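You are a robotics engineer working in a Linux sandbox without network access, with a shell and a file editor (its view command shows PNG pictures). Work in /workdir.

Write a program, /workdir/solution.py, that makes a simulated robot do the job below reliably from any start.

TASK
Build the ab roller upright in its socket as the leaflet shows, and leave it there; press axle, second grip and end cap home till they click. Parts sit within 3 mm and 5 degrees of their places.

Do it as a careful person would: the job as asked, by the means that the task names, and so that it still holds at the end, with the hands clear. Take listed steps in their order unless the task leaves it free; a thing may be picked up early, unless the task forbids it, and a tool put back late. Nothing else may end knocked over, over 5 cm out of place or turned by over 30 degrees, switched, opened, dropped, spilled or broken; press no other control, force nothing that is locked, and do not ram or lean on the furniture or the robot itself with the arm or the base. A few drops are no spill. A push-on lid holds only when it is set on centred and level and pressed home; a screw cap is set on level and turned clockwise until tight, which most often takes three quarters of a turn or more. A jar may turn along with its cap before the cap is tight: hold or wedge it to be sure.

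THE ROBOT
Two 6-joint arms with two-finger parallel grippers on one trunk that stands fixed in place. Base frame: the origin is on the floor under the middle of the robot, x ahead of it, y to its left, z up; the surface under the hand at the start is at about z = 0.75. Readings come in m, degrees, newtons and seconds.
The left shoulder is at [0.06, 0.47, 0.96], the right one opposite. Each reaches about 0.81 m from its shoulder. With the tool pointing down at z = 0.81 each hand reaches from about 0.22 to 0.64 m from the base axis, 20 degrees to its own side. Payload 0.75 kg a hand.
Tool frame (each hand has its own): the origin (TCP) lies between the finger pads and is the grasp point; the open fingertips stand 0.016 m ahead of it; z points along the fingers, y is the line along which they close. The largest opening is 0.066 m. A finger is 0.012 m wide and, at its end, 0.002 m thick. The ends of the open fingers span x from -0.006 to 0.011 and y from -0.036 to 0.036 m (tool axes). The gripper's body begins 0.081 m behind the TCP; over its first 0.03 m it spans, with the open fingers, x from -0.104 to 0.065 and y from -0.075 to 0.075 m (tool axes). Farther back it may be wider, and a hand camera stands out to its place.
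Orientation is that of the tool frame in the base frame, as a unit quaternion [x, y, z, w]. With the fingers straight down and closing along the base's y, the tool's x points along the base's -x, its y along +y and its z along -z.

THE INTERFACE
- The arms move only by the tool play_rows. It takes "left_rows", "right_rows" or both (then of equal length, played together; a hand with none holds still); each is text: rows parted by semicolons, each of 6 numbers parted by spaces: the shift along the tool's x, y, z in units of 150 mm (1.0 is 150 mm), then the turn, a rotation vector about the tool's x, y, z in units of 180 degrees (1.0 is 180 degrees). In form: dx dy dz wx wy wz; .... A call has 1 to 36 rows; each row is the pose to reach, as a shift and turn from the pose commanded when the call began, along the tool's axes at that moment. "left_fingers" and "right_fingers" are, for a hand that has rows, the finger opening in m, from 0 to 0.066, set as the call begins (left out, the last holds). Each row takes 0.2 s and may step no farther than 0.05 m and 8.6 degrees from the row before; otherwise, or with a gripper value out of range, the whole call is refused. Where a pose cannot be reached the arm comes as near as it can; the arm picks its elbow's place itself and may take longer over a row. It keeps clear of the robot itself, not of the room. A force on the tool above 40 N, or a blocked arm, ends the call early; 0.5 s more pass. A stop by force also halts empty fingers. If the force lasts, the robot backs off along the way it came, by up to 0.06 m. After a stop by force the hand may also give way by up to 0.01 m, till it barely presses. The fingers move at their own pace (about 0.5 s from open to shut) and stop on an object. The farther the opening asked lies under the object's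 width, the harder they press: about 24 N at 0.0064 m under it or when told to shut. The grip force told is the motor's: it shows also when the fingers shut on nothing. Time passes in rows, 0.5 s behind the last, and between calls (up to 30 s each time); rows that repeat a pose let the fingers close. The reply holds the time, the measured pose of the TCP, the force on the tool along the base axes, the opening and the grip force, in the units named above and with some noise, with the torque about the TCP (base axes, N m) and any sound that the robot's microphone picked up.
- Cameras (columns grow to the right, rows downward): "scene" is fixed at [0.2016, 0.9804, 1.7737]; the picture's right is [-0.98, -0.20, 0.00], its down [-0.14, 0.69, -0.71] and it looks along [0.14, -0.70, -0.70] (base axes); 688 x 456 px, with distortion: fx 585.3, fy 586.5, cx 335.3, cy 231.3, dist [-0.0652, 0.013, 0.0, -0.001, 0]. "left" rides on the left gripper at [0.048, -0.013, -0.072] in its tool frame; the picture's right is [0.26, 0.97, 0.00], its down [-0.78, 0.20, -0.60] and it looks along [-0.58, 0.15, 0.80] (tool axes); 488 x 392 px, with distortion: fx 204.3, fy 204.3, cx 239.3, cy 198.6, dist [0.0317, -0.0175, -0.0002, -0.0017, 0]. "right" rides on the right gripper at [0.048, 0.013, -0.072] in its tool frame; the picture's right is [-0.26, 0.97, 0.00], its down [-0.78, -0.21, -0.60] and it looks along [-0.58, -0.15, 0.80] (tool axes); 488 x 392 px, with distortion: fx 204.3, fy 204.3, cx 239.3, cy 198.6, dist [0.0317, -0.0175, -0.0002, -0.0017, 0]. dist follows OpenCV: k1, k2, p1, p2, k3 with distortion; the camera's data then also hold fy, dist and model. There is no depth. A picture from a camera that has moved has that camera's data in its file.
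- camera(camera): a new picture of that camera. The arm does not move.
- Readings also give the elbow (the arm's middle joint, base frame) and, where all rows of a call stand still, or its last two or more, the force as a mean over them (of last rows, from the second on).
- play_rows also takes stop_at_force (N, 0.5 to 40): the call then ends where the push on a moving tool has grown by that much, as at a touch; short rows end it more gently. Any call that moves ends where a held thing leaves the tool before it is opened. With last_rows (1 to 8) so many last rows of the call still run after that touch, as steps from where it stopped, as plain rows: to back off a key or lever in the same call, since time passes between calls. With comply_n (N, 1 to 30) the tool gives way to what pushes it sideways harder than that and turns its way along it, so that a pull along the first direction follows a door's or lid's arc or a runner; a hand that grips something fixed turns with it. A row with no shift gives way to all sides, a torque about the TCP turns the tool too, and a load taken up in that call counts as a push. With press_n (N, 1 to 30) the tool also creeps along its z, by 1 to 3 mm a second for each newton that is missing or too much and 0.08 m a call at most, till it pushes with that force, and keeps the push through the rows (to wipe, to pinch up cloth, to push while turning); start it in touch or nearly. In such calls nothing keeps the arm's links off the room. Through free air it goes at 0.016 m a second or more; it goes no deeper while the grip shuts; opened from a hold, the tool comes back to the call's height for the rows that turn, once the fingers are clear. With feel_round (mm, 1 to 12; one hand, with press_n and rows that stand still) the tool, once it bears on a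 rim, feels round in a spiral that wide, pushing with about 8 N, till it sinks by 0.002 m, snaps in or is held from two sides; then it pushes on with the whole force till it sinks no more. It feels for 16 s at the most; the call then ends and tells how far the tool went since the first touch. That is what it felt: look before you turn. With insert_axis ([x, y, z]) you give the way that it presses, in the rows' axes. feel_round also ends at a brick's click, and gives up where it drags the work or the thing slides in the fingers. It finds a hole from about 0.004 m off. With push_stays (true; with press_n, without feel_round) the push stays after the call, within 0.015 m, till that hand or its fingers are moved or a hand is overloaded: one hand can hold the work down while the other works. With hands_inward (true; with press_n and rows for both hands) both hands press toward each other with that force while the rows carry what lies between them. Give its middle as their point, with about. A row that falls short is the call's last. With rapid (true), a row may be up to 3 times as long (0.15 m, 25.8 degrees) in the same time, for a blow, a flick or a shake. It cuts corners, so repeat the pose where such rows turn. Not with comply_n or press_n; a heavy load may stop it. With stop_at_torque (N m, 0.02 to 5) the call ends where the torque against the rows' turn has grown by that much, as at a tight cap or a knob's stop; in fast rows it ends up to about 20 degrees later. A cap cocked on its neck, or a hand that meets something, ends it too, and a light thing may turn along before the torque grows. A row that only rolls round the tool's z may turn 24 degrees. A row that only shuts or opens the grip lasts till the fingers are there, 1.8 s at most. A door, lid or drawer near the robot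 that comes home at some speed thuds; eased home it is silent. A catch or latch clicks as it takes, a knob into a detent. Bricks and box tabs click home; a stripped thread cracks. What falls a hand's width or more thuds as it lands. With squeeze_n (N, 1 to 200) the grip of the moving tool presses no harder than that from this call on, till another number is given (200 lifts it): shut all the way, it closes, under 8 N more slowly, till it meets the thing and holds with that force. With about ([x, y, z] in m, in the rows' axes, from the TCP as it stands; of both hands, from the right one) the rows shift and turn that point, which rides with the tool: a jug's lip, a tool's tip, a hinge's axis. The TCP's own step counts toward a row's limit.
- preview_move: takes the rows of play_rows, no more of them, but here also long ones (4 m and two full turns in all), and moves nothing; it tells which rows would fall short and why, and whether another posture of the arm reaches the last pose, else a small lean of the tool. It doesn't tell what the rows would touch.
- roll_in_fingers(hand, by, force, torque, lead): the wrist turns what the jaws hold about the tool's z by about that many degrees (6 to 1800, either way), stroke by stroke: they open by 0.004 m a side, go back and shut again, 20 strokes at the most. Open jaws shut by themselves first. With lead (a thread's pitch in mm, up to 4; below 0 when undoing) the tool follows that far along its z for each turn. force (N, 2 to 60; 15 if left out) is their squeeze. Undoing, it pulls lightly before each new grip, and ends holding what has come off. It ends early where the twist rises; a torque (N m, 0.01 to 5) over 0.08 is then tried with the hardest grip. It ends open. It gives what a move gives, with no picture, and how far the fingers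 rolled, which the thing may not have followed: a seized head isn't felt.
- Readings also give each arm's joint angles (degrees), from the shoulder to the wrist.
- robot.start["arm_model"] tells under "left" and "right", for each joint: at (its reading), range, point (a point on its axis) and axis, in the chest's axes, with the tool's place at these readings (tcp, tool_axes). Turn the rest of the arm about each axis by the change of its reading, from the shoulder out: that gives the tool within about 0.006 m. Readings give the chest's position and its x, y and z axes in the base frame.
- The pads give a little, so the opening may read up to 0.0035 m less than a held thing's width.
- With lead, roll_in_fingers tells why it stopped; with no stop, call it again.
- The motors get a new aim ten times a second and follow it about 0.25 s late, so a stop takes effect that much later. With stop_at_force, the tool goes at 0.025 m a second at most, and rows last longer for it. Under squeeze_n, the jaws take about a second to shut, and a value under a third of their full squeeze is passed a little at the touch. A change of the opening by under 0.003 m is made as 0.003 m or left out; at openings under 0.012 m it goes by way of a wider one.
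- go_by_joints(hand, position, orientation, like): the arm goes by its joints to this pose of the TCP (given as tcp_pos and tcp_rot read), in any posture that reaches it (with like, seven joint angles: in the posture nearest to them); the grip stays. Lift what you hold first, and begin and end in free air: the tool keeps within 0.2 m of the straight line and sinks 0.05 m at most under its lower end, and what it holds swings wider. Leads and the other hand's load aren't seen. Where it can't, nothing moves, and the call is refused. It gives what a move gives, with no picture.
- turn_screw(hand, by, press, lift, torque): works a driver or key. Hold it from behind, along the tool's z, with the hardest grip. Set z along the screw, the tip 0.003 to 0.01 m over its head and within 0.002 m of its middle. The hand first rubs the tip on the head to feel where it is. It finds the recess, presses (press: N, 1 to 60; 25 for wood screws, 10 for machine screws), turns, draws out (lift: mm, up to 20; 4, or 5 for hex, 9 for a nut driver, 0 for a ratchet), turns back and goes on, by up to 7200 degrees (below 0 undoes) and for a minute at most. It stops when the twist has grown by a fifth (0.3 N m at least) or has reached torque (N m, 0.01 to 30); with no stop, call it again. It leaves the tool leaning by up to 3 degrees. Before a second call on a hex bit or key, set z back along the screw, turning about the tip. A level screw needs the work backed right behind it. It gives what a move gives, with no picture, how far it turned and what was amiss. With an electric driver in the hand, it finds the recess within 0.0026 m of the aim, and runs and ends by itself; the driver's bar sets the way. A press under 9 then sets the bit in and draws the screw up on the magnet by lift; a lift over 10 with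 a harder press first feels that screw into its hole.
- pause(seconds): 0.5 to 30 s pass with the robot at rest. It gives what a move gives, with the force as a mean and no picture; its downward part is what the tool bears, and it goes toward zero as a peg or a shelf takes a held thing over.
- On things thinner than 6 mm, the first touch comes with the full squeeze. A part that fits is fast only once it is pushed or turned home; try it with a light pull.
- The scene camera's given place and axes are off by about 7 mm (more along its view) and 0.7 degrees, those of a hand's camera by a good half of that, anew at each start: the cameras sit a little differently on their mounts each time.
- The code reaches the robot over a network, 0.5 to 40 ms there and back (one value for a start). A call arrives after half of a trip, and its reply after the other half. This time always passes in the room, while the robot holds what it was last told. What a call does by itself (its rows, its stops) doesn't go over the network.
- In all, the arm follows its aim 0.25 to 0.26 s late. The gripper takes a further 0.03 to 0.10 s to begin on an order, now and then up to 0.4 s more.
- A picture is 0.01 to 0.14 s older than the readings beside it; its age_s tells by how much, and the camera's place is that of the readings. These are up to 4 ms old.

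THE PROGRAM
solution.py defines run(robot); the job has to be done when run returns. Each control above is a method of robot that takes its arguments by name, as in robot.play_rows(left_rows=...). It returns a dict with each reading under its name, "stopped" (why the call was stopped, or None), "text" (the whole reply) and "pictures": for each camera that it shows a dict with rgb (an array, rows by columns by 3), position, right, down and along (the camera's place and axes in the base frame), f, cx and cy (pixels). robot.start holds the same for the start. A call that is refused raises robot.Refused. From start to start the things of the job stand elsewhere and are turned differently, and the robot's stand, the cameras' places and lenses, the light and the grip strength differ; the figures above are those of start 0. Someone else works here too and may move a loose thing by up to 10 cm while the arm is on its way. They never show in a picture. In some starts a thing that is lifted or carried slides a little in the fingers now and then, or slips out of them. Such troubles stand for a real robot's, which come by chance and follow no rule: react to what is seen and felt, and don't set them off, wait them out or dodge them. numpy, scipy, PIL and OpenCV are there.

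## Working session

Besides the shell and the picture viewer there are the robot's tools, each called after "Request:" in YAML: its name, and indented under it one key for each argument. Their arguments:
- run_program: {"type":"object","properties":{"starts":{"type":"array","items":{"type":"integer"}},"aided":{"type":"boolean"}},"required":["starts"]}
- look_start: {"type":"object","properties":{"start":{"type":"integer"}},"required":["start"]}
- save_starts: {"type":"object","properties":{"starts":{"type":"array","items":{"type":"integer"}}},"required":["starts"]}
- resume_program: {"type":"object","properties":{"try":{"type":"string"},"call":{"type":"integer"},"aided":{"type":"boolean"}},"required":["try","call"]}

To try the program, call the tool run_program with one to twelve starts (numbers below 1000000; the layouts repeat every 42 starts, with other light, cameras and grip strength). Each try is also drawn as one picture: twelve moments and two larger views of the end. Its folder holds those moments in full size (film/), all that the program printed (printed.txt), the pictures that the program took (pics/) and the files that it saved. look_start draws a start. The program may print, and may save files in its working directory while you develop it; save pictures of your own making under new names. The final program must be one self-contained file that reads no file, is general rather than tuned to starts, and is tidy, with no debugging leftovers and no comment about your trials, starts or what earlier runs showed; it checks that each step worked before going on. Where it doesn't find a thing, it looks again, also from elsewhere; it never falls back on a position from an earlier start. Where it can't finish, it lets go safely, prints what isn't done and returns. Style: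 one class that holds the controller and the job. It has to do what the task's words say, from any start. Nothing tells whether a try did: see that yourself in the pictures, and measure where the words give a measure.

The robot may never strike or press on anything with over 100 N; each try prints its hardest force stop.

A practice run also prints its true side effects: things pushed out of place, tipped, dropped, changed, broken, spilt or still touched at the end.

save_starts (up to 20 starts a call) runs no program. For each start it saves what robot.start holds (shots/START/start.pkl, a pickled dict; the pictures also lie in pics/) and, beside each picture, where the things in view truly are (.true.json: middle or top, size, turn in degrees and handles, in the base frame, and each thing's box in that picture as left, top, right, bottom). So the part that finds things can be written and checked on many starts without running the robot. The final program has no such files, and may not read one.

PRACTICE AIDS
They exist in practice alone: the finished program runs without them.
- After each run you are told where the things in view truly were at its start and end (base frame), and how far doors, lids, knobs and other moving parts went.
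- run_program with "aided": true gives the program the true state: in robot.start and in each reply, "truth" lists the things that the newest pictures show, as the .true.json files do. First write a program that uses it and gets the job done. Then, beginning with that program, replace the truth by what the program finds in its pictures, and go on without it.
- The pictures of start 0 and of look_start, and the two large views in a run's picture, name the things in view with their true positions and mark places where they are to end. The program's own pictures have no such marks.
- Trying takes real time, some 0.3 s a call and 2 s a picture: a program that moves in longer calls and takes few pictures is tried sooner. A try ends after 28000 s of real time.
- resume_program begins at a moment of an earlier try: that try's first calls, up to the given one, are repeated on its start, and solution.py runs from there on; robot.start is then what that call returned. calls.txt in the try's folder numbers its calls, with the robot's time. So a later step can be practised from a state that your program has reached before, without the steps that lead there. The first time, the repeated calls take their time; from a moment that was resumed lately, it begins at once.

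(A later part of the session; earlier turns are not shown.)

```bash
cd /workdir && cat src/e_job.py
```

```text
    # ------------------------------------------------------------ planning

    def rate(self, arm, tools, opening, obstacles):
        """The cost of each of several ways, given as tool poses (ways, stations); infinite where it can't be taken."""
        postures = inverse(arm, tools)
        cost = strain(postures).max(1) + 0.5 * np.abs(np.diff(postures, axis=1)).sum(1).max(-1) ** 2
        cost[cost > 7] = np.inf
        good = np.flatnonzero(np.isfinite(cost))
        if len(good):
            room = self.clearance(arm, postures[good].reshape(-1, 6), opening, obstacles).reshape(len(good), -1).min(1)
            cost[good] += np.where(room > 0.002, 4 * ramp(room, 0.016, 0) ** 2, np.inf)
        return cost

    def pick_pose(self, arm, part, hold, obstacles):
        """The best tool pose for taking a part with a given hold, and its cost."""
        angles = np.arange(45, 360, 90) * DEG if part.kind == "wheel" else np.arange(0, 360, 10) * DEG
        if part.kind in LYING:
            angles = heading(-part.pose[2, :3]) + np.arange(-40, 41, 10) * DEG
        tools = part.pose @ turn(Z, angles) @ hold
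        cost = self.rate(arm, from_overhead(tools), gape(part), obstacles) + 6 * tools[:, 2, 1] ** 2
        return tools[cost.argmin()], cost.min()

    def place_angle(self, arm, hold, opening, high, low):
        """The best turn about the stack for lowering a hold from one height to another, and its cost."""
        angles = np.arange(0, 360, 6) * DEG
        tools = self.stack.pose @ turn(Z, angles)[:, None] @ shift(np.outer(np.linspace(high, low, 4), Z)) @ hold
        tools = np.concatenate([tools, tools[:, -1:] @ shift(-Z * RETREAT)], 1)
        cost = self.rate(arm, tools, opening, [])
        return angles[cost.argmin()], cost.min()

    def fitting_holds(self, part, seat):
        """The hands and holds with which a part can be fitted, cheapest first: (cost, arm, hold)."""
        high = stack_before(seat, self.stack.pose).length + HEADROOM
        ways = [(cost + self.place_angle(arm, hold, gape(part), high, seat)[1], arm, hold)
                for arm, (hold, cost) in product(self.arms, holds(part.kind))]
        return sorted([way for way in ways if way[0] < np.inf], key=lambda way: way[0])

    def plan(self, part, ways, obstacles):
        """Of the given hands and holds, the best for taking a part from where it lies."""
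        best = Record(cost=np.inf)
        for cost, arm, hold in ways:
            if cost < best.cost:
                tool, picking = self.pick_pose(arm, part, hold, obstacles)
                if cost + picking < best.cost:
                    best = Record(cost=cost + picking, arm=arm, tool=tool)
        return best

    def resting_places(self, part, arm, tool, nearest):
        """Free poses, at least so far from the socket, where a hand could lay a part down; cheapest first."""
        spots = apply(self.board, lattice(np.arange(-0.135, 0.11, 0.015), np.arange(-0.36, 0.361, 0.015), [0]))
        extent = max(part.radius, part.length / 2)
        inset = -outside(np.abs(local(self.board, spots) - BOARD_MIDDLE)[:, :2] - BOARD_HALF[:2])
        room = np.min([part_distance(other, spots + Z * 0.01) for other in without(self.parts, part)]
                      + [box_distance(box, spots + Z * 0.01) for box in self.boxes], 0) - extent
        away = np.linalg.norm(spots - self.board[:3, 3], axis=1)
        keep = (inset > min(extent + 0.008, 0.045)) & (room > 0.012) & (away > nearest)
        angles = np.arange(0, 360, 20) * DEG
        poses = (shift(spots[keep])[:, None] @ turn(Z, angles) @ resting_pose(part)).reshape(-1, 4, 4)
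        cost = np.repeat((2 * ramp(room, 0.06, 0.012) + 10 * np.abs(away - 0.19) + ramp(inset, 0.07, 0.02))[keep], len(angles))
        drawn = self.random.permutation(len(poses))[:1200]
        poses, cost = poses[drawn], cost[drawn]
        cost += self.rate(arm, from_overhead(poses @ np.linalg.inv(part.pose) @ tool), gape(part), without(self.parts, part))
        return [(cost[k], poses[k]) for k in np.argsort(cost) if cost[k] < np.inf]

    def detour(self, part, ways, obstacles, direct):
        """A way to move a part to where it is easier to take than the direct cost says, or None."""
        best, least = None, np.inf
        for arm in self.arms:
            plan = self.plan(part, [(cost, arm, hold) for hold, cost in holds(part.kind)], without(self.parts, part))
            places = self.resting_places(part, arm, plan.tool, 0.1) if plan.cost < np.inf else []
            for cost, pose in places[:20] + places[20:220:5]:
                if plan.cost + cost + 2 * ways[0][0] + 2 > least:
                    break
                onward = self.plan(new_part(part.kind, pose), ways, obstacles).cost
                if onward < direct - 2 and plan.cost + cost + 2 * onward < least:
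                    best, least = Record(**vars(plan), goal=pose, onward=onward), plan.cost + cost + 2 * onward
        self.note("detour", part, direct, least, best and (best.arm.name, round(best.cost, 1), round(best.onward, 1), local(self.board, best.goal[:3, 3])))
        return best

    # ------------------------------------------------------------ handling

    def has_hold(self, arm, part):
        return -0.005 < arm.opening - width(part) < 0.003

    def pick(self, part, plan):
        """Take a part and lift it."""
        arm, hold = plan.arm, np.linalg.inv(part.pose) @ plan.tool
        self.note("pick", part, arm, plan.cost, np.arccos(-hold[2, 2]) / DEG, inverse(arm, plan.tool) / DEG)
        self.travel(arm, inverse(arm, shift(Z * HOVER) @ plan.tool))
        for height in (HOVER, HOVER / 2):
            self.slide(arm, shift(Z * height) @ part.pose @ hold)
            view = self.shoot(arm)
            score = self.refit(part, [view])
            self.note("show", [view], [part])
            self.note("hover", part, score, (plan.tool, part.pose @ hold))
            if score < CONVINCING or pose_gap(part.pose @ hold, plan.tool) > 0.01:
                raise RuntimeError(f"the {part.kind} is not where it was")
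        self.set_fingers(arm, gape(part))
        self.slide(arm, shift(Z * 0.002) @ part.pose @ hold, 0.005)
        self.settle(arm, part.pose @ hold, 1.3 * MM)
        self.set_fingers(arm, 0)
        self.note("shut", arm.opening, (part.pose @ hold, tool_pose(arm)))
        if not self.has_hold(arm, part):
            self.set_fingers(arm, gape(part))
            raise RuntimeError(f"the fingers missed the {part.kind}")
        arm.load, arm.grasp = part, np.linalg.inv(hold)
        self.slide(arm, shift(Z * HOVER) @ part.pose @ hold)

    def let_go(self, arm, away):
        """Open the fingers and draw them back to a pose."""
        part, arm.load = arm.load, None
        self.set_fingers(arm, gape(part))
        self.slide(arm, away, 0.008)
        self.set_fingers(arm, WIDE_OPEN)

    def lay_down(self, arm, pose):
        tool = pose @ np.linalg.inv(arm.grasp)
        self.travel(arm, inverse(arm, shift(Z * HOVER) @ tool))
        self.slide(arm, shift(Z * 0.002) @ tool, 0.006)
        self.settle(arm, tool, 2 * MM, 2)
        self.let_go(arm, shift(Z * HOVER) @ tool)

    def watch(self, arm, high, low, postures):
        """Bring a hand to where it sees a stretch of the stack from the side, clear of the other arm's postures."""
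        other = self.other(arm)
        target = apply(self.stack.pose, Z * (0.7 * high + 0.3 * low))
        options, sights = self.vantages(arm, target, 0.15, 0.33, (0, 40), 12000)
        cameras = forward(arm, options) @ mount(arm)
        eyes = cameras[:, :3, 3]
        sight = apply(self.stack.pose, lattice([-0.02, 0.02], [-0.02, 0.02], np.linspace(low - 0.06, high + 0.04, 8)))
        shown = sample(arm.window, pixel(arm.lens, apply(np.linalg.inv(cameras), sight))).mean(1)
        cost = (0.5 * strain(options) + 0.1 * effort(options - arm.q) + 12 * np.linalg.norm(eyes - target, axis=1)
                - 2 * np.abs(sights @ forward(other, postures[0])[:3, 1]) + 2 * np.abs(sights[:, 2] + 0.35) - 3 * shown)
        centres, radii = arm_balls(other, postures, WIDE_OPEN)
        centres, radii = centres.reshape(-1, 3), np.tile(radii, len(postures))
        bulky = radii > 0.025
        for k in np.argsort(cost):
            (own,), sizes = arm_balls(arm, options[k], WIDE_OPEN)
            if ((cdist(own, centres) - radii - sizes[:, None]).min() > 0.04
                    and (cdist(np.linspace(eyes[k], target, 12), centres[bulky]) - radii[bulky]).min() > -1):
                self.note("watch", sights[k], np.linalg.norm(eyes[k] - target), float(shown[k]), float(sights[k] @ forward(other, postures[0])[:3, 1]))
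                return self.travel(arm, options[k])
        raise RuntimeError("there is no place to watch from")

    def pictures(self):
        """A picture from each hand, each free to shift a little in a fit."""
        return [loosen(self.shoot(arm), 4 * VIEW_DOUBT) for arm in self.arms]

    def measure(self, arm):
        """Find the held part in the fingers, and return the stack's pose as this arm reckons it."""
        part, stack, views = arm.load, self.stack, self.pictures()
        own = part.carrier = views[arm is self.arms[1]]
        reckoned = own.pose
        loosen(part, np.r_[3 * MM, 0.7 * MM, 3 * MM, 1.5 * DEG, 5 * DEG, 1.5 * DEG], tool_pose(arm)[:3, :3])
        adjust(views, [part, stack, self.socket], self.parts, [part, loosen(stack, LEANING)] + views, (8, 5, 3, 2, 2))
        correction, part.carrier = reckoned @ np.linalg.inv(own.pose), None
        self.note("show", views, [part, stack])
        self.note("measure", (stack.pose, part.pose), "slid", (arm.grasp, np.linalg.inv(tool_pose(arm)) @ correction @ part.pose), stack.pose[:2, 2] / DEG, np.array([agreement([v], p, self.parts)[0] for p in (part, stack) for v in (own, *without(views, own))]))
        arm.grasp = np.linalg.inv(tool_pose(arm)) @ correction @ part.pose
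        part.pose = tool_pose(arm) @ arm.grasp
        return correction @ stack.pose

    def press(self, arm, pose, axis):
        """Push down the stack's axis toward a tool pose, ever harder, until it clicks or the fingers slide."""
        clicks, trim = self.clicks, np.zeros(6)
        for force in range(3, 37, 3):
            height = axis @ (tool_pose(arm) - pose)[:3, 3]
            goal = inverse(arm, shift(axis * height) @ pose)
            if self.clicks > clicks or height < -0.005 or pose_gap(tool_pose(arm), forward(arm, goal)) > 0.007:
                break
            sag, play = sag_and_play(arm, goal)
            speeds = jacobian(arm, goal)
            trim += 0.3 * (goal - joints(arm))
            push = speeds[:3].T @ (-force * axis) / JOINT_STIFFNESS
            self.play(arm, [goal - joint_offsets(arm) + sag + push + trim] * 3)
            self.note("press", force, (pose, tool_pose(arm)), arm.force, self.clicks - clicks)
        self.play(arm, np.linspace(arm.command, arm.q + sag_and_play(arm, arm.q)[0], 5)[1:])

    def thread(self, arm, seat):
        """Line the held part up over the stack, lower it to its seat and let go."""
        part, top, base = arm.load, self.stack.length, self.stack.pose
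        angle, cost = self.place_angle(arm, np.linalg.inv(arm.grasp), gape(part), top + HEADROOM, seat)
        if cost == np.inf:
            raise RuntimeError(f"the {part.kind} sits badly in the fingers")

        def at(height):
            return base @ shift(np.multiply.outer(height, Z)) @ turn(Z, angle) @ np.linalg.inv(arm.grasp)

        self.travel(arm, inverse(arm, at(top + HEADROOM)))
        self.note("over", cost, arm.q / DEG)
        self.watch(self.other(arm), top, seat, inverse(arm, at(np.linspace(top + HEADROOM, seat, 4))))
        base = self.measure(arm)
        for _ in range(4):
            self.slide(arm, at(top + 0.008), 0.005)
            before, base = at(top), self.measure(arm)
            if pose_gap(before, at(top)) < 1.5 * MM:
                break
        self.settle(arm, at(top + 0.003))
        self.slide(arm, at(top - 0.008), 0.003)
        self.settle(arm, at(top - 0.008), 2.5 * MM, 2)
        grasp = arm.grasp
        offset = local(self.measure(arm), part.pose[:3, 3])
        arm.grasp = grasp
        if offset[2] > top - 0.0035 or np.hypot(*offset[:2]) > 0.003:
            raise RuntimeError(f"the {part.kind} did not go on")
        heights = np.arange(seat, top, 0.002)
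        room = self.clearance(arm, inverse(arm, at(heights)), gape(part), [self.stack])
        lowest = max([seat + 0.002, *(heights[room < 0.001] + 0.002)])
        for height in np.linspace(top - 0.008, lowest, int((top - lowest) / 0.04) + 2)[1:]:
            self.slide(arm, at(height), 0.005)
            self.settle(arm, at(height), 2 * MM, 2)
            self.note("lower", height, (at(height), tool_pose(arm)), arm.force)
        self.threaded, part.clicks = part, self.clicks
        if part.kind in PRESSED:
            self.press(arm, at(seat), base[:3, 2])
        self.let_go(arm, tool_pose(arm) @ shift(-Z * RETREAT))

    def seat_gap(self, part, seat):
        """How far above its seat a part sits on the stack, or None if it is not there."""
        views, stack = self.pictures(), self.stack
        part.pose = stack.pose @ shift(Z * seat)
        adjust(views, [stack, self.socket], self.parts, [loosen(stack, LEANING)] + views, (6, 4, 2))
        part.pose = stack.pose @ shift(Z * seat)
        search(views, part, self.parts, stack.pose[:3, :3], np.r_[0, 0, 0.05, 0, 0, 0], np.full(6, 0.5 * MM))
        score = self.refit(part, views)
        self.note("show", views, [part, stack])
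        self.note("seated", (stack.pose @ shift(Z * seat), part.pose), score, stack.pose[:2, 2] / DEG)
        return local(stack.pose, part.pose[:3, 3])[2] - seat if score > CONVINCING else None

    def push_home(self, part, seat):
        """Press on the top of a part with the flat of the closed fingers."""
        hold = shift(Z * part.length) @ turn(Y, np.pi - FLAT_TILT) @ shift(-FINGER_FLAT)
        height = local(self.stack.pose, part.pose[:3, 3])[2]
        for arm in self.arms:
            self.park(arm)
        (angle, cost), arm = min(((self.place_angle(arm, hold, 0, height + HEADROOM, seat), arm) for arm in self.arms),
                                 key=lambda option: option[0][1])
        if cost == np.inf:
            raise RuntimeError(f"the top of the {part.kind} is out of reach")
        above, touching, home = (self.stack.pose @ shift(Z * h) @ turn(Z, angle) @ hold
                                 for h in (height + HEADROOM, height + 0.003, seat))
        self.note("push", arm, cost, inverse(arm, home) / DEG)
        self.set_fingers(arm, 0)
        self.travel(arm, inverse(arm, above))
        self.watch(self.other(arm), seat + part.length, seat, inverse(arm, np.array([above, home])))
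        self.slide(arm, touching, 0.005)
        self.settle(arm, touching)
        self.note("show", self.pictures(), [part, self.stack])
        self.press(arm, home, self.stack.pose[:3, 2])
        self.slide(arm, shift(Z * 0.012) @ touching, 0.005)
        self.slide(arm, tool_pose(arm) @ shift(-Z * RETREAT))
        self.set_fingers(arm, WIDE_OPEN)

    # ------------------------------------------------------------ the job

    def loose(self, kind):
        """The listed parts of a kind, nearest to the socket first."""
        return sorted([part for part in self.parts if part.kind == kind],
                      key=lambda part: part_distance(self.socket, middle(part)))

    def prepare(self, part, seat):
        """A plan for taking a part when its turn has come. Returns None after moving it to a better place."""
        ways = self.fitting_holds(part, seat)
        if not ways:
            raise RuntimeError("the socket is out of reach")
        obstacles = without(self.parts, part) + [stack_before(seat, self.stack.pose)]
        plan = self.plan(part, ways, obstacles)
        detour = plan.cost > ways[0][0] + 5 and self.detour(part, ways, obstacles, plan.cost)
        if detour:
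            self.pick(part, detour)
            self.lay_down(detour.arm, detour.goal)
            return None
        if plan.cost == np.inf:
            raise RuntimeError(f"the {part.kind} cannot be got at")
        return plan

    def advance(self):
        """Do the next thing that the current step needs."""
        kind, seat = self.steps[0]
        if self.threaded:
            self.push_home(self.threaded, seat)
        else:
            if not any(arm.load for arm in self.arms):
                for arm in self.arms:
                    self.park(arm)
                first_wheel = kind == "wheel" and self.stack.radius < 0.05
                for name, height in self.steps[::-1] if first_wheel else self.steps[:1]:
                    if not self.loose(name):
                        raise RuntimeError(f"the {name} is not in sight")
                    part = self.loose(name)[0]
                    plan = self.prepare(part, height)
                    if plan is None:
                        return
                self.pick(part, plan)
            self.thread(next(arm for arm in self.arms if arm.load), seat)
        part = self.threaded
        gap = self.seat_gap(part, seat)
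        if gap is None:
            self.threaded = None
            raise RuntimeError(f"the {kind} is not on the stack")
        if self.clicks > part.clicks if kind in PRESSED else gap < 0.0025:
            add_to(self.stack, *self.steps.pop(0))
            self.parts, self.threaded = without(self.parts, part), None

    def build(self):
        for arm in self.arms:
            self.anchor(arm)
        for arm in self.arms:
            self.park(arm)
        self.survey()
        for _ in range(20):
            if self.steps:
                self.advance()
        for arm in self.arms:
            self.park(arm)
```

```bash
cd /workdir && cat src/c_motion.py src/d_look.py
```

```text
class Builder:
    """Drives both arms and builds the roller."""

    def __init__(self, robot):
        self.robot = robot
        self.random = np.random.default_rng(0)
        self.arms = [Record(name=name, side=side, shoulder=SHOULDER * [1, side, 1], moved=np.zeros(12),
                            camera_offset=np.zeros(3), load=None, grasp=None)
                     for name, side in SIDES.items()]
        self.parts = []
        self.boxes = [PLATFORM]
        self.socket = self.stack = self.board = None
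        self.steps = list(STEPS)
        self.threaded = None
        self.clicks = 0
        self.read(robot.start)
        for arm in self.arms:
            arm.stated_mount = np.linalg.inv(forward(arm, arm.q)) @ camera_pose(robot.start["pictures"][arm.name])

    # ------------------------------------------------------------ moving

    def other(self, arm):
        return self.arms[arm is self.arms[0]]

    def read(self, reply):
        self.clicks += any(sound in reply["text"].partition("heard:")[2] for sound in ("snap", "click"))
        for arm in self.arms:
            q = np.delete(reply[f"{arm.name}_joint angles"], 2) * joint_signs(arm) * DEG
            miss = reply[f"{arm.name}_tcp_pos"] - forward(arm, q)[:3, 3]
            arm.q = q + np.linalg.pinv(jacobian(arm, q)[:3]) @ miss
            arm.opening = reply[f"{arm.name}_opening"]
            arm.force = np.array(reply.get(f"{arm.name}_mean force", reply[f"{arm.name}_ft_force"]))
            if arm.load:
                arm.load.pose = tool_pose(arm) @ arm.grasp

    def anchor(self, arm):
        """Command the pose the arm is in, so that later rows start from a known one."""
        arm.command = arm.q + sag_and_play(arm, arm.q)[0]
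        pose = forward(arm, arm.command)
        self.read(self.robot.go_by_joints(
            hand=arm.name, position=pose[:3, 3].tolist(), orientation=Rotation.from_matrix(pose[:3, :3]).as_quat().tolist(),
            like=np.insert(arm.command * joint_signs(arm) / DEG, 2, 0).tolist()))

    def play(self, arm, commands, opening=None):
        """Send joint commands as rows."""
        commands = np.vstack([spaced(arm, a, b, 0.045) for a, b in zip([arm.command, *commands], commands)])
        for first in range(0, len(commands), 36):
            batch = commands[first:first + 36]
            moves = np.linalg.inv(forward(arm, arm.command)) @ forward(arm, batch)
            rows = np.c_[moves[:, :3, 3] / 0.15, Rotation.from_matrix(moves[:, :3, :3]).as_rotvec() / np.pi]
            order = {f"{arm.name}_rows": "; ".join(" ".join(f"{value:.7f}" for value in row) for row in rows)}
            if opening is not None:
                order[f"{arm.name}_fingers"] = opening
            reply = self.robot.play_rows(**order)
            arm.command = batch[-1]
            self.read(reply)
            if reply["stopped"] or "out of reach" in reply["text"]:
                self.anchor(arm)
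                raise RuntimeError(f"the {arm.name} arm stopped short: {reply['stopped'] or 'out of reach'}")

    def set_fingers(self, arm, opening):
        self.play(arm, [arm.command] * 4, opening)

    def follow(self, arm, path):
        """Move through true joint angles. The command leads each joint by its sag and its friction."""
        commands = []
        path = np.array(path) - joint_offsets(arm)
        for before, q in zip([arm.q, *path], path):
            sag, play = sag_and_play(arm, q)
            commands.append(q + sag + play * np.tanh((q - before) / (0.1 * DEG)))
        self.play(arm, commands + commands[-1:])

    def settle(self, arm, pose, tolerance=MM, rounds=8):
        """Correct the pose of the tool, or of what it holds, until the readings agree with it."""
        tip = arm.grasp if arm.load else np.eye(4)
        for _ in range(rounds):
            if pose_gap(tool_pose(arm) @ tip, pose @ tip) < tolerance:
                break
            miss = inverse(arm, pose) - joints(arm)
            sag, play = sag_and_play(arm, arm.q)
            slack = np.maximum(0, 0.8 * play - np.sign(miss) * (arm.command - arm.q - sag))
            self.play(arm, [arm.command + 0.8 * miss + slack * np.clip(miss / (0.3 * DEG), -1, 1)] * 2)

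    def slide(self, arm, pose, stride=0.012):
        """Move the tool along a straight line."""
        path = inverse(arm, line(tool_pose(arm), pose, stride))
        if not within_limits(path, 6 * DEG).all() or np.abs(np.diff([joints(arm), *path], axis=0)).max() > 1:
            raise RuntimeError(f"the {arm.name} arm cannot move straight on")
        self.follow(arm, path)

    def clearance(self, arm, postures, opening=None, obstacles=None):
        """The room around the arm in each posture: as it is, or empty with a given opening among given parts."""
        centres, radii = arm_balls(arm, postures, arm.opening if opening is None else opening)
        fingertips = np.zeros(len(radii), bool) if obstacles is None else radii < 0.01
        if obstacles is None:
            obstacles = without(self.parts, arm.load)
            if arm.load:
                inner, radius = part_balls(arm.load)
                centres = np.concatenate([centres, apply(forward(arm, np.atleast_2d(postures)) @ arm.grasp, inner)], 1)
                radii = np.r_[radii, np.full(len(inner), radius)]
        floor = centres[..., 2] - TABLE_Z
        if self.board is not None:
            floor = np.minimum(floor, box_distance((self.board @ shift(BOARD_MIDDLE), BOARD_HALF), centres))
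        floor[:, np.flatnonzero(fingertips)] += 0.012  # when grasping they have to come close to it
        other = self.other(arm)
        (spots,), sizes = arm_balls(other, joints(other), other.opening)
        spots, sizes = spots[sizes > 0.01], sizes[sizes > 0.01]
        gaps = [floor, (cdist(centres.reshape(-1, 3), spots) - sizes - 0.025).min(1).reshape(floor.shape)]
        gaps += [box_distance(box, centres) for box in self.boxes] + [part_distance(part, centres) for part in obstacles]
        return (np.min(gaps, 0) - radii).min(1)

    def route(self, arm, goal):
        """Postures that lead to the goal with room to spare."""
        start = joints(arm)
        ends = np.array([start, goal])
        room = self.clearance(arm, ends)

        def is_free(a, b):
            path = spaced(arm, a, b, 0.012)
            away = np.abs(path[:, None] - ends).max(-1)
            needed = np.minimum((room - 0.004 + 0.04 * away).min(1), 0.03)
            return (self.clearance(arm, path) > needed).all()

        if is_free(start, goal):
            return [goal]
        for spread in (0.2, 0.35, 0.5, 0.7):
            blend = self.random.uniform(-0.3, 1.3, (200, 1)).clip(0, 1)
            vias = np.clip(start + blend * (goal - start) + self.random.normal(0, spread, (200, 6)), JOINT_LOW, JOINT_HIGH)
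            vias = vias[self.clearance(arm, vias) > 0.04]
            vias = vias[np.argsort(effort(vias - start) + effort(vias - goal))][:40]
            outward, homeward = [], []
            for via in vias:
                leaves, arrives = is_free(start, via), is_free(via, goal)
                if leaves and arrives:
                    return [via, goal]
                outward += [via] * int(leaves)
                homeward += [via] * int(arrives)
            for first, second in product(outward[:6], homeward[:6]):
                if is_free(first, second):
                    return [first, second, goal]
        raise RuntimeError(f"the {arm.name} arm has no free way")

    def travel(self, arm, goal):
        """Move through free air to a posture."""
        for posture in self.route(arm, goal):
            self.follow(arm, spaced(arm, joints(arm), posture, 0.028, eased=True))

    def park(self, arm):
        position = PARKING * [1, arm.side, 1]
        goal = inverse(arm, shift(position) @ turn(Z, heading(position - arm.shoulder)) @ turn(Y, np.pi))
        if effort(goal - joints(arm)) > 0.1:
            self.travel(arm, goal)

    # ------------------------------------------------------------ looking

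    def shoot(self, arm):
        picture = self.robot.camera(camera=arm.name)["pictures"][arm.name]
        return new_view(arm, picture, self.other(arm))

    def vantages(self, arm, target, near, far, elevations, count=4000):
        """Postures from which the camera has a clear sight of a point, and its direction of sight."""
        draw = self.random.uniform
        tools = (turn(Z, heading(target - arm.shoulder) + draw(-80, 80, count) * DEG)
                 @ turn(Y, draw(80, 200, count) * DEG) @ turn(Z, draw(-np.pi, np.pi, count)))
        camera = mount(arm)
        sights = tools[:, :3, :3] @ camera[:3, :3] @ unit(Z - 0.3 * Y)
        eyes = target - draw(near, far, (count, 1)) * sights
        tools[:, :3, 3] = eyes - tools[:, :3, :3] @ camera[:3, 3]
        postures = inverse(arm, tools)
        dip = np.arcsin(-sights[:, 2]) / DEG
        keep = np.flatnonzero(np.isfinite(strain(postures)) & (dip > elevations[0]) & (dip < elevations[1]))
        keep = keep[self.clearance(arm, postures[keep]) > 0.04]
        if not len(keep):
            raise RuntimeError(f"the {arm.name} camera has nowhere to look from")
        return postures[keep], sights[keep]

    def sweep(self):
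        """Pictures of the whole board from both hands."""
        views = []
        for arm in self.arms:
            for y in (0.40, 0.23, 0.06):
                self.travel(arm, inverse(arm, shift([0.31, arm.side * y, 1.05]) @ turn(Y, 184 * DEG)))
                views.append(self.shoot(arm))
            self.park(arm)
        return views

    def find_landmarks(self, views):
        """Find the brightly coloured parts and make the views agree on where they are."""
        sightings = {}
        for view in views:
            for kind, count in (("socket", 1), ("wheel", 2), ("spacer", 1), ("cap", 1)):
                for _, xy, _ in candidates([view], kind, count, 0.4):
                    key = kind, kind == "wheel" and xy[1] > 0
                    sightings.setdefault(key, {}).setdefault(id(view), np.r_[xy, LOOKS[kind][1]])
        marks = []
        for (kind, _), spots in sightings.items():
            centre = np.median(list(spots.values()), 0)
            mark = loosen(new_part(kind, shift([*centre[:2], BOARD_Z])), RESTING)
            mark.pixels = {id(view): project(view, spots[id(view)]) for view in views if id(view) in spots}
            marks.append(mark)

        def match(view, mark, *_):
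            count = 2 * (id(view) in mark.pixels)
            point = apply(mark.pose, Z * (LOOKS[mark.kind][1] - BOARD_Z))
            return (np.tile(point, (count, 1)), np.tile(mark.pixels.get(id(view), (0, 0)), (count, 1)),
                    np.eye(2)[:count], np.full(count, 4.0))

        adjust(views, marks, marks, marks + self.arms, (40, 20, 10), match)
        adjust(views, marks, marks, marks + self.arms, (6, 4, 3))
        return marks

    def find_furniture(self, views):
        """Find the board, which has the socket in it, and the leaflet that stands behind it."""
        top = shift(BOARD_MIDDLE * [1, 1, 0])
        self.board = best_rectangle(views, shift(self.socket.pose[:3, 3]) @ turn(Z, np.arange(-30, 30, 0.25) * DEG) @ top,
                                    BOARD_HALF) @ np.linalg.inv(top)
        x, angle = lattice(np.arange(0.15, 0.34, 0.004), np.arange(-24, 25) * DEG).T
        feet = self.board @ shift(np.outer(x, X) + Z * (TABLE_Z - BOARD_Z)) @ turn(Z, angle)
        sheet = best_rectangle(views, feet @ turn(Y, -LEAFLET_SLOPE) @ shift(X * LEAFLET_HALF[0]), LEAFLET_HALF)
        sheet = best_rectangle(views, sheet @ shift(np.outer(np.arange(-0.3, 0.3, 0.003), Y)), LEAFLET_HALF)
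        self.boxes = [PLATFORM, (sheet @ shift(-Z * LEAFLET_HALF[2]), LEAFLET_HALF)]
        self.boxes += [(self.board @ shift(at), np.array(half)) for at, half in FIXTURES]

    def ground(self, point):
        """The height of the board or the table under a point."""
        inside = np.abs(local(self.board, np.r_[point[:2], BOARD_Z]) - BOARD_MIDDLE)[:2] < BOARD_HALF[:2]
        return BOARD_Z if inside.all() else TABLE_Z

    def guesses(self, kind, views):
        """Parts of a kind, lying roughly where the pictures suggest one."""
        model = new_part(kind, np.eye(4))
        lie = turn(Y, np.pi / 2) @ shift(-model.pivot)
        poses = [self.board @ shift(CRADLE) @ turn(Z, way * np.pi / 2) @ lie for way in (1, -1) if kind == "axle"]
        for _, xy, angle in candidates(views, kind, 5, 0.25):
            spot = shift([*xy, self.ground(xy)])
            if kind in LYING:
                poses += [spot @ shift(Z * model.radius) @ turn(Z, angle + way) @ lie for way in (0, np.pi)]
            else:
                poses.append(spot)
        return [new_part(kind, pose) for pose in poses]

    def refit(self, part, views, rough=False):
        """Fit a loose part's pose to the pictures. Returns how well they show it there."""
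        axes = part.pose[:3, :3]
        if part.kind == "axle":
            for size in (3, 1) if rough else (1,):
                search(views, part, self.parts, axes, size * np.r_[1.5 * MM, 2 * MM, 4 * MM, DEG, 0, 0],
                       size * np.r_[0.75 * MM, 0.5 * MM, MM, 0.5 * DEG, 1, 1])
        elif rough:
            loosen(part, np.r_[[0.01] * 3, 0.1, 0.1, 0] if part.kind in LYING else RESTING + [0, 0, MM, 0.01, 0.01, 0], axes)
            adjust(views, [part], self.parts, [part], (10, 7, 5, 3))
        loosen(part, np.r_[[MM] * 3, 0.3 * DEG, 0.3 * DEG, 0], part.pose[:3, :3])
        adjust(views, [part], self.parts, [part], (3, 2, 2))
        if part.kind == "wheel":
            part.pose = part.pose @ turn(Z, spoke_angle(views, part.pose))
        return agreement(views, part, self.parts)[0]

    def find(self, kind, views):
        """The likeliest part of a kind that is not yet on the list, or None."""
        best, best_score = None, CONVINCING
        for part in self.guesses(kind, views):
            if all(part_distance(other, middle(part)) > 0.005 for other in self.parts):
                score = self.refit(part, views, rough=True)
                self.note("guess", part, score)
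                if score > best_score and all(part_distance(other, middle(part)) > 0.005 for other in self.parts):
                    best, best_score = part, score
        return best

    def calibration_views(self, arm):
        """Pictures of the parts from postures as unlike each other as can be."""
        views = []
        wheels = [part for part in self.parts if part.kind == "wheel"]
        wheel = max(wheels or self.parts, key=lambda part: arm.side * middle(part)[1])
        for k in range(10):
            target = middle(wheel if k < 2 else self.socket)
            postures, _ = self.vantages(arm, target, 0.15, 0.27, (35, 90))
            known = np.array([view.q for view in views] + [arm.q])
            novelty = effort(postures[:, None] - known).min(1) - 0.3 * effort(postures - arm.q)
            self.travel(arm, postures[np.argmax(novelty - 0.15 * strain(postures))])
            views.append(self.shoot(arm))
        self.park(arm)
        return views

    def calibrate(self, views, reaches):
        marks = [loosen(part, RESTING) for part in self.parts if part.kind in LOOKS and lies_flat(part)]
        for mark in marks:
            mark.pose = shift([*middle(mark)[:2], BOARD_Z])
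        adjust(views, marks, self.parts, marks + self.arms + views, reaches)
        for view in views:
            view.mask = open_mask(view)

    def survey(self):
        """Find the board and all parts, and calibrate the arms on them."""
        views = self.sweep()
        for arm in self.arms:
            own = [view for view in views if view.arm is arm]
            arm.camera_offset = camera_offset(own[0], np.max([view.maps[..., NOTHING] for view in own], 0))
            for view in own:
                situate(view)
                view.mask = open_mask(view)
            arm.lens, arm.window = own[0].lens, own[0].mask
        self.parts = sorted(self.find_landmarks(views), key=lambda part: part.kind != "socket")
        if not self.parts or self.parts[0].kind != "socket":
            raise RuntimeError("the socket is not in sight")
        self.socket = self.parts[0]
        self.stack = stack_before(0, self.socket.pose)
        self.parts.append(self.stack)
        self.find_furniture(views)
        for _ in range(2):
            self.parts += filter(None, [self.find("guard", views)])
        close = [view for arm in self.arms for view in self.calibration_views(arm)]
        self.calibrate(views + close, (12, 8, 5, 3))
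        self.stack.pose = self.socket.pose
        self.calibrate(views + close, (2, 2))
        self.refit(self.stack, close)
        self.find_furniture(views + close)
        self.take_stock(views + close[::2])

    def take_stock(self, views):
        """List anew the parts that are still to be fitted."""
        self.parts = list(filter(None, [self.socket, self.stack, self.threaded]))
        kinds = [kind for kind, _ in self.steps[bool(self.threaded):]]
        for kind in sorted(kinds, key=["wheel", "spacer", "cap", "guard", "grip", "axle"].index):
            self.parts += filter(None, [self.find(kind, views)])
        self.note("survey", views)

    def look_around(self):
        """Look over the table again from new places, and take stock."""
        views = []
        for arm in self.arms:
            self.park(arm)
        for arm in self.arms:
            for x, y in ((0.05, 0.38), (0, 0.2), (0.15, 0.08), (-0.1, 0.06)):
                target = apply(self.board, np.array([x, arm.side * y, 0]) + self.random.normal(0, 0.02, 3) * [1, 1, 0])
                postures, sights = self.vantages(arm, target, 0.2, 0.34, (35, 90))
                rays = target - sights[:, None] * np.linspace(0.05, 0.3, 8)[:, None]
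                hidden = ramp(part_distance(self.stack, rays).min(1), 0.06, 0)
                self.travel(arm, postures[np.argmin(strain(postures) + effort(postures - arm.q) + 3 * hidden + 3 * sights[:, 2])])
                views.append(self.shoot(arm))
            self.park(arm)
        self.take_stock(views)

    def note(self, *_):
        pass
```

```bash
cd /workdir && cat src/b_vision.py
```

```text
# ---------------------------------------------------------------- pictures

def colour_maps(image):
    """How much each pixel looks like each material, 0 to 1. The layer of NOTHING holds the brightness."""
    hue, saturation, value = cv2.split(cv2.cvtColor(cv2.GaussianBlur(image, (0, 0), 0.6), cv2.COLOR_RGB2HSV))
    hue = (hue + 90) % 360 - 90
    light = value / np.percentile(value, 85)
    vivid = ramp(saturation, 0.35, 0.5) * ramp(light, 0.2, 0.35)
    return np.stack([
        value,
        ramp(light, 0.58, 0.42) * ramp(saturation * light, 0.22, 0.12),
        ramp(light, 0.42, 0.55) * ramp(saturation, 0.29, 0.2),
        ramp(hue, 22, 29) * ramp(hue, 60, 50) * ramp(saturation, 0.15, 0.32) * ramp(light, 0.25, 0.4),
        vivid * ramp(hue, 8, 13) * ramp(hue, 32, 27),
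        vivid * ramp(hue + 15 * (saturation - 0.6), 38, 43) * ramp(hue, 72, 62),
        vivid * ramp(hue, -22, -12) * ramp(hue, 14, 9)], -1).astype(np.float32)


def pixel(lens, points):
    """Pixels of points given in the camera's frame."""
    depth = np.maximum(points[..., 2], MM)
    x, y = np.clip(points[..., 0] / depth, -9, 9), np.clip(points[..., 1] / depth, -9, 9)
    k1, k2, p1, p2, k3 = lens.distortion
    r2 = np.minimum(x * x + y * y, 2.8)
    gain = 1 + r2 * (k1 + r2 * (k2 + r2 * k3))
    return np.stack([x * gain + 2 * p1 * x * y + p2 * (r2 + 2 * x * x),
                     y * gain + 2 * p2 * x * y + p1 * (r2 + 2 * y * y)], -1) * lens.focal + lens.centre


def project(view, points):
    return pixel(view.lens, local(view.pose, points))


def sample(image, pixels):
    shape = pixels.shape[:-1] + image.shape[2:]
    if not pixels.size:
        return np.zeros(shape, np.float32)
    spots = pixels.reshape(-1, pixels.shape[-2], 2).astype(np.float32)
    return cv2.remap(image, spots, None, cv2.INTER_LINEAR, borderMode=cv2.BORDER_REPLICATE).reshape(shape)


def hide_hull(mask, lens, corners):
    corners = corners[corners[:, 2] > 0.004]
    if len(corners) > 2:
        cv2.fillConvexPoly(mask, cv2.convexHull(pixel(lens, corners).astype(np.int32)), 0)


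def hide_fingers(mask, lens, tool, opening):
    """Blank the fingers of a tool, whose pose is given in the camera's frame."""
    for side in (-1, 1):
        hide_hull(mask, lens, apply(tool, (FINGER_HULL + Y * opening / 2) * [1, side, 1]))


def open_mask(view):
    """The pixels that neither the view's own fingers nor the other arm cover."""
    mask = np.zeros(view.image.shape[:2], np.float32)
    mask[3:-3, 3:-3] = 1
    hide_fingers(mask, view.lens, np.linalg.inv(mount(view.arm)), view.opening)
    other, q, opening = view.beside
    q = q + joint_offsets(other)
    hide_fingers(mask, view.lens, np.linalg.inv(view.pose) @ forward(other, q), opening)
    (centres,), radii = arm_balls(other, q, opening)
    fingers = 2 * len(FINGER_BALLS)
    for centre, radius in zip(local(view.pose, centres[fingers:]), radii[fingers:]):
        hide_hull(mask, view.lens, centre + radius * unit(lattice(*[[-1, 0, 1]] * 3)))
    return mask


def camera_pose(picture):
    axes = np.array([picture["right"], picture["down"], picture["along"]]).T
    return pose_of(picture["position"], Rotation.from_matrix(axes).as_matrix())


def situate(view):
    """Place a view by its arm's calibration, and note how it would follow a change of that."""
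    q = view.q + joint_offsets(view.arm)
    tool = forward(view.arm, q)
    camera = tool @ mount(view.arm)
    view.pose = twist(view.basis @ view.moved, camera[:3, 3]) @ camera
    by_joints = jacobian(view.arm, q)
    by_joints[:3] += np.cross(by_joints[3:].T, camera[:3, 3] - tool[:3, 3]).T
    view.link = np.c_[by_joints, np.kron(np.eye(2), tool[:3, :3])] * ARM_DOUBT


def new_view(arm, picture, other):
    image = np.asarray(picture["rgb"], np.float32) / 255
    lens = Record(focal=np.array([picture["f"], picture.get("fy", picture["f"])]),
                  centre=np.array([picture["cx"], picture["cy"]]), distortion=picture.get("dist", [0] * 5))
    view = Record(arm=arm, q=inverse(arm, camera_pose(picture) @ np.linalg.inv(arm.stated_mount)), lens=lens,
                  image=image, maps=colour_maps(image), opening=arm.opening, pivot=np.zeros(3),
                  beside=(other, other.q, other.opening))
    situate(loosen(view, VIEW_DOUBT))
    view.mask = open_mask(view)
    return view


def camera_offset(view, brightness):
    """Where the camera sits against its stated place, judged by the open fingers' outline."""
    u = np.r_[np.linspace(0, 0.92, 14), np.linspace(1.2, 1.8, 6), np.linspace(2.05, 2.99, 20)]
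    k, tool = u.astype(int), np.linalg.inv(view.arm.stated_mount)
    along = FINGER_EDGE[k + 1] - FINGER_EDGE[k]
    edge = FINGER_EDGE[k] + (u - k)[:, None] * along + Y * view.opening / 2
    best = np.zeros(3)
    for span, count, gap in ((16 * MM, 27, 3.0), (1.5 * MM, 13, 1.0)):
        offsets = best + lattice(*[np.linspace(-span, span, count)] * 3)
        score = 0
        for side in (-1, 1):
            at, ahead = (pixel(view.lens, apply(tool, p * [1, side, 1] - offsets[:, None]))
                         for p in (edge, edge + 0.01 * along))
            out = unit(ahead - at)[..., ::-1] * [-side, side] * gap
            score = score + (sample(brightness, at + out) - sample(brightness, at - out)).mean(1)
        best = offsets[score.argmax()]
    return best


def contour(part, view):
    """Points and tangents on a part's rims and flanks, about three pixels apart."""
    eye = local(part.pose, view.pose[:3, 3])
    density = view.lens.focal[0] / max(0.05, np.linalg.norm(eye - Z * part.length / 2)) / 3
    points, tangents = [], []
    for r0, z0, r1, z1, _ in part.profile:
        if r1 > 0:
            a = np.linspace(0, 2 * np.pi, int(np.clip(2 * np.pi * r1 * density, 12, 120)), endpoint=False)
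            points.append(np.c_[r1 * np.cos(a), r1 * np.sin(a), np.full(len(a), z1)])
            tangents.append(np.c_[-np.sin(a), np.cos(a), np.zeros(len(a))])
        if abs(z1 - z0) > 0.005 and np.hypot(*eye[:2]) > max(r0, r1):
            count = int(np.clip(abs(z1 - z0) * density, 1, 60))
            u = (np.arange(count) + 0.5) / count
            r = r0 + u * (r1 - r0)
            for side in (-1, 1):
                a = heading(eye) + side * np.arccos(r / np.hypot(*eye[:2]))
                points.append(np.c_[r * np.cos(a), r * np.sin(a), z0 + u * (z1 - z0)])
                tangents.append(np.tile(Z, (count, 1)))
    return apply(part.pose, np.vstack(points)), np.vstack(tangents) @ part.pose[:3, :3].T


def outline(view, part, scene):
    """Where a part should show a border of its colour: points, outward pixel normals, materials."""
    points, tangents = contour(part, view)
    keep = sample(view.mask, project(view, points)) > 0.9
    points, tangents = points[keep], tangents[keep]
    eye = view.pose[:3, 3]
    rays = unit(points - eye)
    across = unit(np.cross(rays, tangents))
    scene = [part] + without(scene, part)
    (depth_a, a), (depth_b, b) = (cast(scene, eye, rays + side * 0.001 * across) for side in (-1, 1))
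    keep = (a != b) & (np.abs(np.minimum(depth_a, depth_b) - np.linalg.norm(points - eye, axis=1)) < 0.012)
    flip = (b == DARK) | ((a != DARK) & (b > a))
    material = np.where(flip, b, a)
    keep &= material != ORANGE  # spokes, which are not modelled, break these borders up
    at = project(view, points)
    normals = unit(project(view, points + 1e-4 * tangents) - at)[:, ::-1] * [-1, 1]
    outward = ((project(view, points + 1e-4 * across) - at) * normals).sum(1) > 0
    normals[outward == flip] *= -1
    return points[keep], normals[keep], material[keep]


def contrast(view, at, normals, material):
    """How much the picture looks like a border of the given material at these pixels, 0 to 1."""
    inner, outer = sample(view.maps, at - 1.6 * normals), sample(view.maps, at + 1.6 * normals)
    layer = np.broadcast_to(material, inner.shape[:-1])[..., None]
    score = ramp(np.take_along_axis(inner - outer, layer, -1)[..., 0], 0, 0.6)
    darker = (outer[..., NOTHING] - inner[..., NOTHING]) / (outer[..., NOTHING] + 0.08)
    score = np.where(material == DARK, ramp(darker, 0.03, 0.35), score)
    if (material == STEEL).any():
        along = normals[..., ::-1] * [-1, 1]
        step = np.mean([sample(view.image, at + k * along + 0.6 * normals)
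                        - sample(view.image, at + k * along - 0.6 * normals) for k in (-2, 0, 2)], 0)
        score = np.where(material == STEEL, np.tanh(np.linalg.norm(step, axis=-1) / 0.12), score)
    return score


def agreement(views, part, scene, moves=np.eye(4)[None]):
    """The share of a part's outline that the pictures bear out, after each of the given small moves."""
    total, count = np.zeros(len(moves)), 4
    for view in views:
        points, normals, material = outline(view, part, scene)
        if len(points):
            at = project(view, apply(moves, points))
            total += (contrast(view, at, normals, material) * sample(view.mask, at)).sum(1)
            count += len(points)
    return total / count


def search(views, part, scene, axes, spans, steps):
    """Try a lattice of shifts and turns along the given axes, and move the part to the best."""
    motions = lattice(*[np.arange(-round(span / step), round(span / step) + 1) * step
                        for span, step in zip(spans, steps)])
    pivot = apply(part.pose, part.pivot)
    moves = pose_of(pivot + motions[:, :3] @ axes.T,
                    Rotation.from_rotvec(motions[:, 3:] @ axes.T).as_matrix()) @ shift(-pivot)
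    remote = ((motions / np.maximum(spans, steps)) ** 2).sum(1)
    part.pose = moves[np.argmax(agreement(views, part, scene, moves) - 0.03 * remote)] @ part.pose


def edges(view, part, scene, reach):
    """Match a part's outline to edges within reach (pixels): points, pixels, normals, weights."""
    points, normals, material = outline(view, part, scene)
    at = project(view, points)
    if not len(points):
        return points, at, normals, np.zeros(0)
    offsets = np.arange(-reach - 1.5, reach + 1.6, 0.5)
    line = at + offsets[:, None, None] * normals
    along = normals[:, ::-1] * [-1, 1]
    colour = np.mean([sample(view.image, line + k * along) for k in (-1, 0, 1)], 0)
    slope = np.linalg.norm(colour[3:-1] - colour[1:-3] + (colour[4:] - colour[:-4]) / 2, axis=-1) / 2
    before, here, after, offsets, line = slope[:-2], slope[1:-1], slope[2:], offsets[3:-3], line[3:-3]
    score = (np.minimum(here, 0.15 + 0.1 * here) * (here >= before) * (here > after) * sample(view.mask, line)
             * contrast(view, line, normals, material) * np.exp(-0.5 * (offsets[:, None] / reach) ** 2))
    score[(np.abs(offsets[:, None]) > 1.1) & (material == STEEL)] = 0  # steel is streaked with highlights
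    best = score.argmax(0), np.arange(len(points))
    offset = offsets[best[0]] + 0.25 * ((before - after) / np.minimum(before - 2 * here + after, -1e-9))[best]
    offset += 0.2 * (material == DARK)  # blur eats into dark things
    weight = ramp(score[best], 0, 0.08)
    keep = weight > 0.15
    return points[keep], (at + offset[:, None] * normals)[keep], normals[keep], weight[keep]


def loosen(node, spread, axes=np.eye(3)):
    """Let a fit move a part or a view by about this much along and about the given axes."""
    node.basis, node.moved = np.kron(np.eye(2), axes) * spread, np.zeros(6)
    return node


def adjust(views, parts, scene, free, reaches, match=edges):
    """Move the free nodes (parts, views, arms) until the parts' outlines lie on the pictures' edges."""
    ends = np.cumsum([0] + [len(node.moved) for node in free])
    slots = {id(node): slice(a, b) for node, a, b in zip(free, ends, ends[1:])}
    for reach in reaches:
        rows, misses, weights = [], [], []
        for view in views:
            for part in parts:
                points, found, normals, weight = match(view, part, scene, reach)
                at = project(view, points)
                pull = np.stack([((project(view, points + 1e-5 * e) - at) * normals).sum(1) / 1e-5
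                                 for e in (X, Y, Z)], 1)
                block = np.zeros((len(points), ends[-1]))
                for node, sign in ((part, 1), (part.carrier, 1), (view, -1)):
                    if id(node) in slots:
                        effect = sign * np.c_[pull, np.cross(points - apply(node.pose, node.pivot), pull)]
                        block[:, slots[id(node)]] += effect @ node.basis
                        if node is view and id(view.arm) in slots:
                            block[:, slots[id(view.arm)]] += effect @ view.link
                rows.append(block)
                misses.append(((found - at) * normals).sum(1))
                weights.append(weight)
        rows, misses, weights = np.vstack(rows), np.concatenate(misses), np.concatenate(weights)
        moved = np.concatenate([node.moved for node in free])
        step = np.zeros_like(moved)
        for scale in np.geomspace(reach, max(0.5, reach / 5), 5):
            trust = weights / (1 + ((misses - rows @ step) / scale) ** 2) ** 2 / max(1, scale) ** 2
            step = np.linalg.solve(rows.T * trust @ rows + np.eye(len(step)), rows.T @ (trust * misses) - moved)
        for node in free:
            node.moved = node.moved + step[slots[id(node)]]
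        for part in parts:
            if id(part) in slots:
                part.pose = twist(part.basis @ step[slots[id(part)]], apply(part.pose, part.pivot)) @ part.pose
        for view in views:
            before = view.pose
            situate(view)
            for part in parts:
                if part.carrier is view:
                    part.pose = view.pose @ np.linalg.inv(before) @ part.pose


def from_above(view, image, height):
    """A picture laid out on the grid at a height, and where the view has something to say."""
    at = project(view, np.dstack([GRID, np.full(GRID.shape[:2], height)]))
    return sample(image, at), sample(view.mask, at)


def plan_view(views, material, height):
    """The mean of the views' colour maps on the grid, and where any of them sees it."""
    layers = [from_above(view, np.ascontiguousarray(view.maps[..., material]), height) for view in views]
    seen = sum(mask for _, mask in layers)
    return sum(layer * mask for layer, mask in layers) / (seen + 1e-3), np.minimum(seen, 1)


def mean_under(plan, stencil):
    values, seen = plan
    stencil = (stencil / stencil.sum()).astype(np.float32)
    return cv2.filter2D(values * seen, -1, stencil) / np.maximum(cv2.filter2D(seen, -1, stencil), 0.6)


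def ring(inner, outer):
    r = CELL * np.hypot(*np.ogrid[-40:41, -40:41])
    return (r >= inner * MM) & (r <= outer * MM)


def bar(length, width, angle, aside=0):
    """A rectangular stencil (mm) lying along a heading, set off to its left."""
    size = int(np.hypot(length / 2, width / 2 + abs(aside)) * MM / CELL) + 1
    x, y = np.ogrid[-size:size + 1, -size:size + 1]
    along, across = x * np.cos(angle) + y * np.sin(angle), y * np.cos(angle) - x * np.sin(angle)
    return (np.abs(along) * CELL <= length * MM / 2) & (np.abs(across * CELL - aside * MM) <= width * MM / 2)


def streak_maps(views, height):
    """Cosine and sine of twice the heading of colourless streaks, weighted by their strength."""
    total, seen = 0, 0
    for view in views:
        plain = cv2.erode(1 - view.maps[..., [DARK, WOOD, ORANGE, YELLOW, RED]].max(-1), np.ones((3, 3)))
        layers, mask = from_above(view, np.dstack([view.maps[..., NOTHING], plain]), height)
        gx, gy = np.gradient(layers[..., 0])
        total = total + np.array([gy * gy - gx * gx, -2 * gx * gy]) / (gx * gx + gy * gy + 1e-3) * layers[..., 1] * mask
        seen = seen + mask
    return [(layer / (seen + 1e-3), np.minimum(seen, 1)) for layer in total]


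def likeness(views, kind):
    """How much each grid cell looks like the middle of such a part, and its heading there."""
    if kind in LYING:
        angles = np.arange(0, 180, 4 if kind == "axle" else 10) * DEG
        if kind == "axle":
            cosine, sine = streak_maps(views, 0.775)
            scores = [mean_under((cosine[0] * float(np.cos(2 * a)) + sine[0] * float(np.sin(2 * a)), sine[1]),
                                 bar(185, 12, a)) * 2 for a in angles]
        else:
            plan = plan_view(views, DARK, 0.776)
            scores = [mean_under(plan, bar(96, 28, a)) - 0.3 * (mean_under(plan, bar(70, 12, a, 36))
                      + mean_under(plan, bar(70, 12, a, -36))) for a in angles]
        return np.max(scores, 0), angles[np.argmax(scores, 0)]
    material, height, body, around = LOOKS[kind]
    plan = plan_view(views, material, height)
    score = mean_under(plan, ring(*body)) - mean_under(plan, ring(*around))
    if kind == "socket":
        score += 0.5 * (mean_under(plan_view(views, DARK, 0.8), ring(0, 15)) - 0.7)
    return score, np.zeros_like(score)


def candidates(views, kind, count, least=0.25):
    """The likeliest places of such a part, as (score, xy, heading)."""
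    score, angle = likeness(views, kind)
    found = []
    for _ in range(count):
        cell = np.unravel_index(score.argmax(), score.shape)
        if score[cell] < least:
            break
        found.append((score[cell], GRID[cell], angle[cell]))
        score[np.linalg.norm(GRID - GRID[cell], axis=-1) < 0.035] = 0
    return found


def spoke_angle(views, pose):
    """The angle from a wheel's x axis to its nearest spoke."""
    a, r = lattice(np.arange(360) * DEG, [0.026, 0.034, 0.042]).T
    points = apply(pose, np.c_[r * np.cos(a), r * np.sin(a), np.full(len(a), 0.019)])
    total, seen = np.zeros(90), np.full(90, 1e-3)
    for view in views:
        at = project(view, points)
        maps, mask = sample(view.maps, at), sample(view.mask, at)
        total += (maps[:, ORANGE] * maps[:, NOTHING] * mask).reshape(4, 90, 3).sum((0, 2))
        seen += mask.reshape(4, 90, 3).sum((0, 2))
    return np.angle((total / seen * np.exp(4j * np.arange(90) * DEG)).sum()) / 4




def best_rectangle(views, poses, half):
    """Of the given poses, the one where the border of a pale rectangle shows best."""
    u, side = lattice(np.linspace(-0.97, 0.97, 24), [-1, 1]).T
    border = np.vstack([np.c_[side, u, 0 * u], np.c_[u, side, 0 * u]]) * half
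    outward = np.vstack([np.outer(side, X), np.outer(side, Y)]) * 0.005
    score = 0
    for view in views:
        inner, outer = (project(view, apply(poses, border + k * outward)) for k in (-1, 1))
        pale = np.ascontiguousarray(view.maps[..., STEEL])
        ground = view.mask * view.maps[..., WOOD]
        score = score + (np.maximum(sample(pale * view.mask, inner) - sample(pale, outer), 0) * sample(ground, outer)).sum(1)
    return poses[np.argmax(score)]
```

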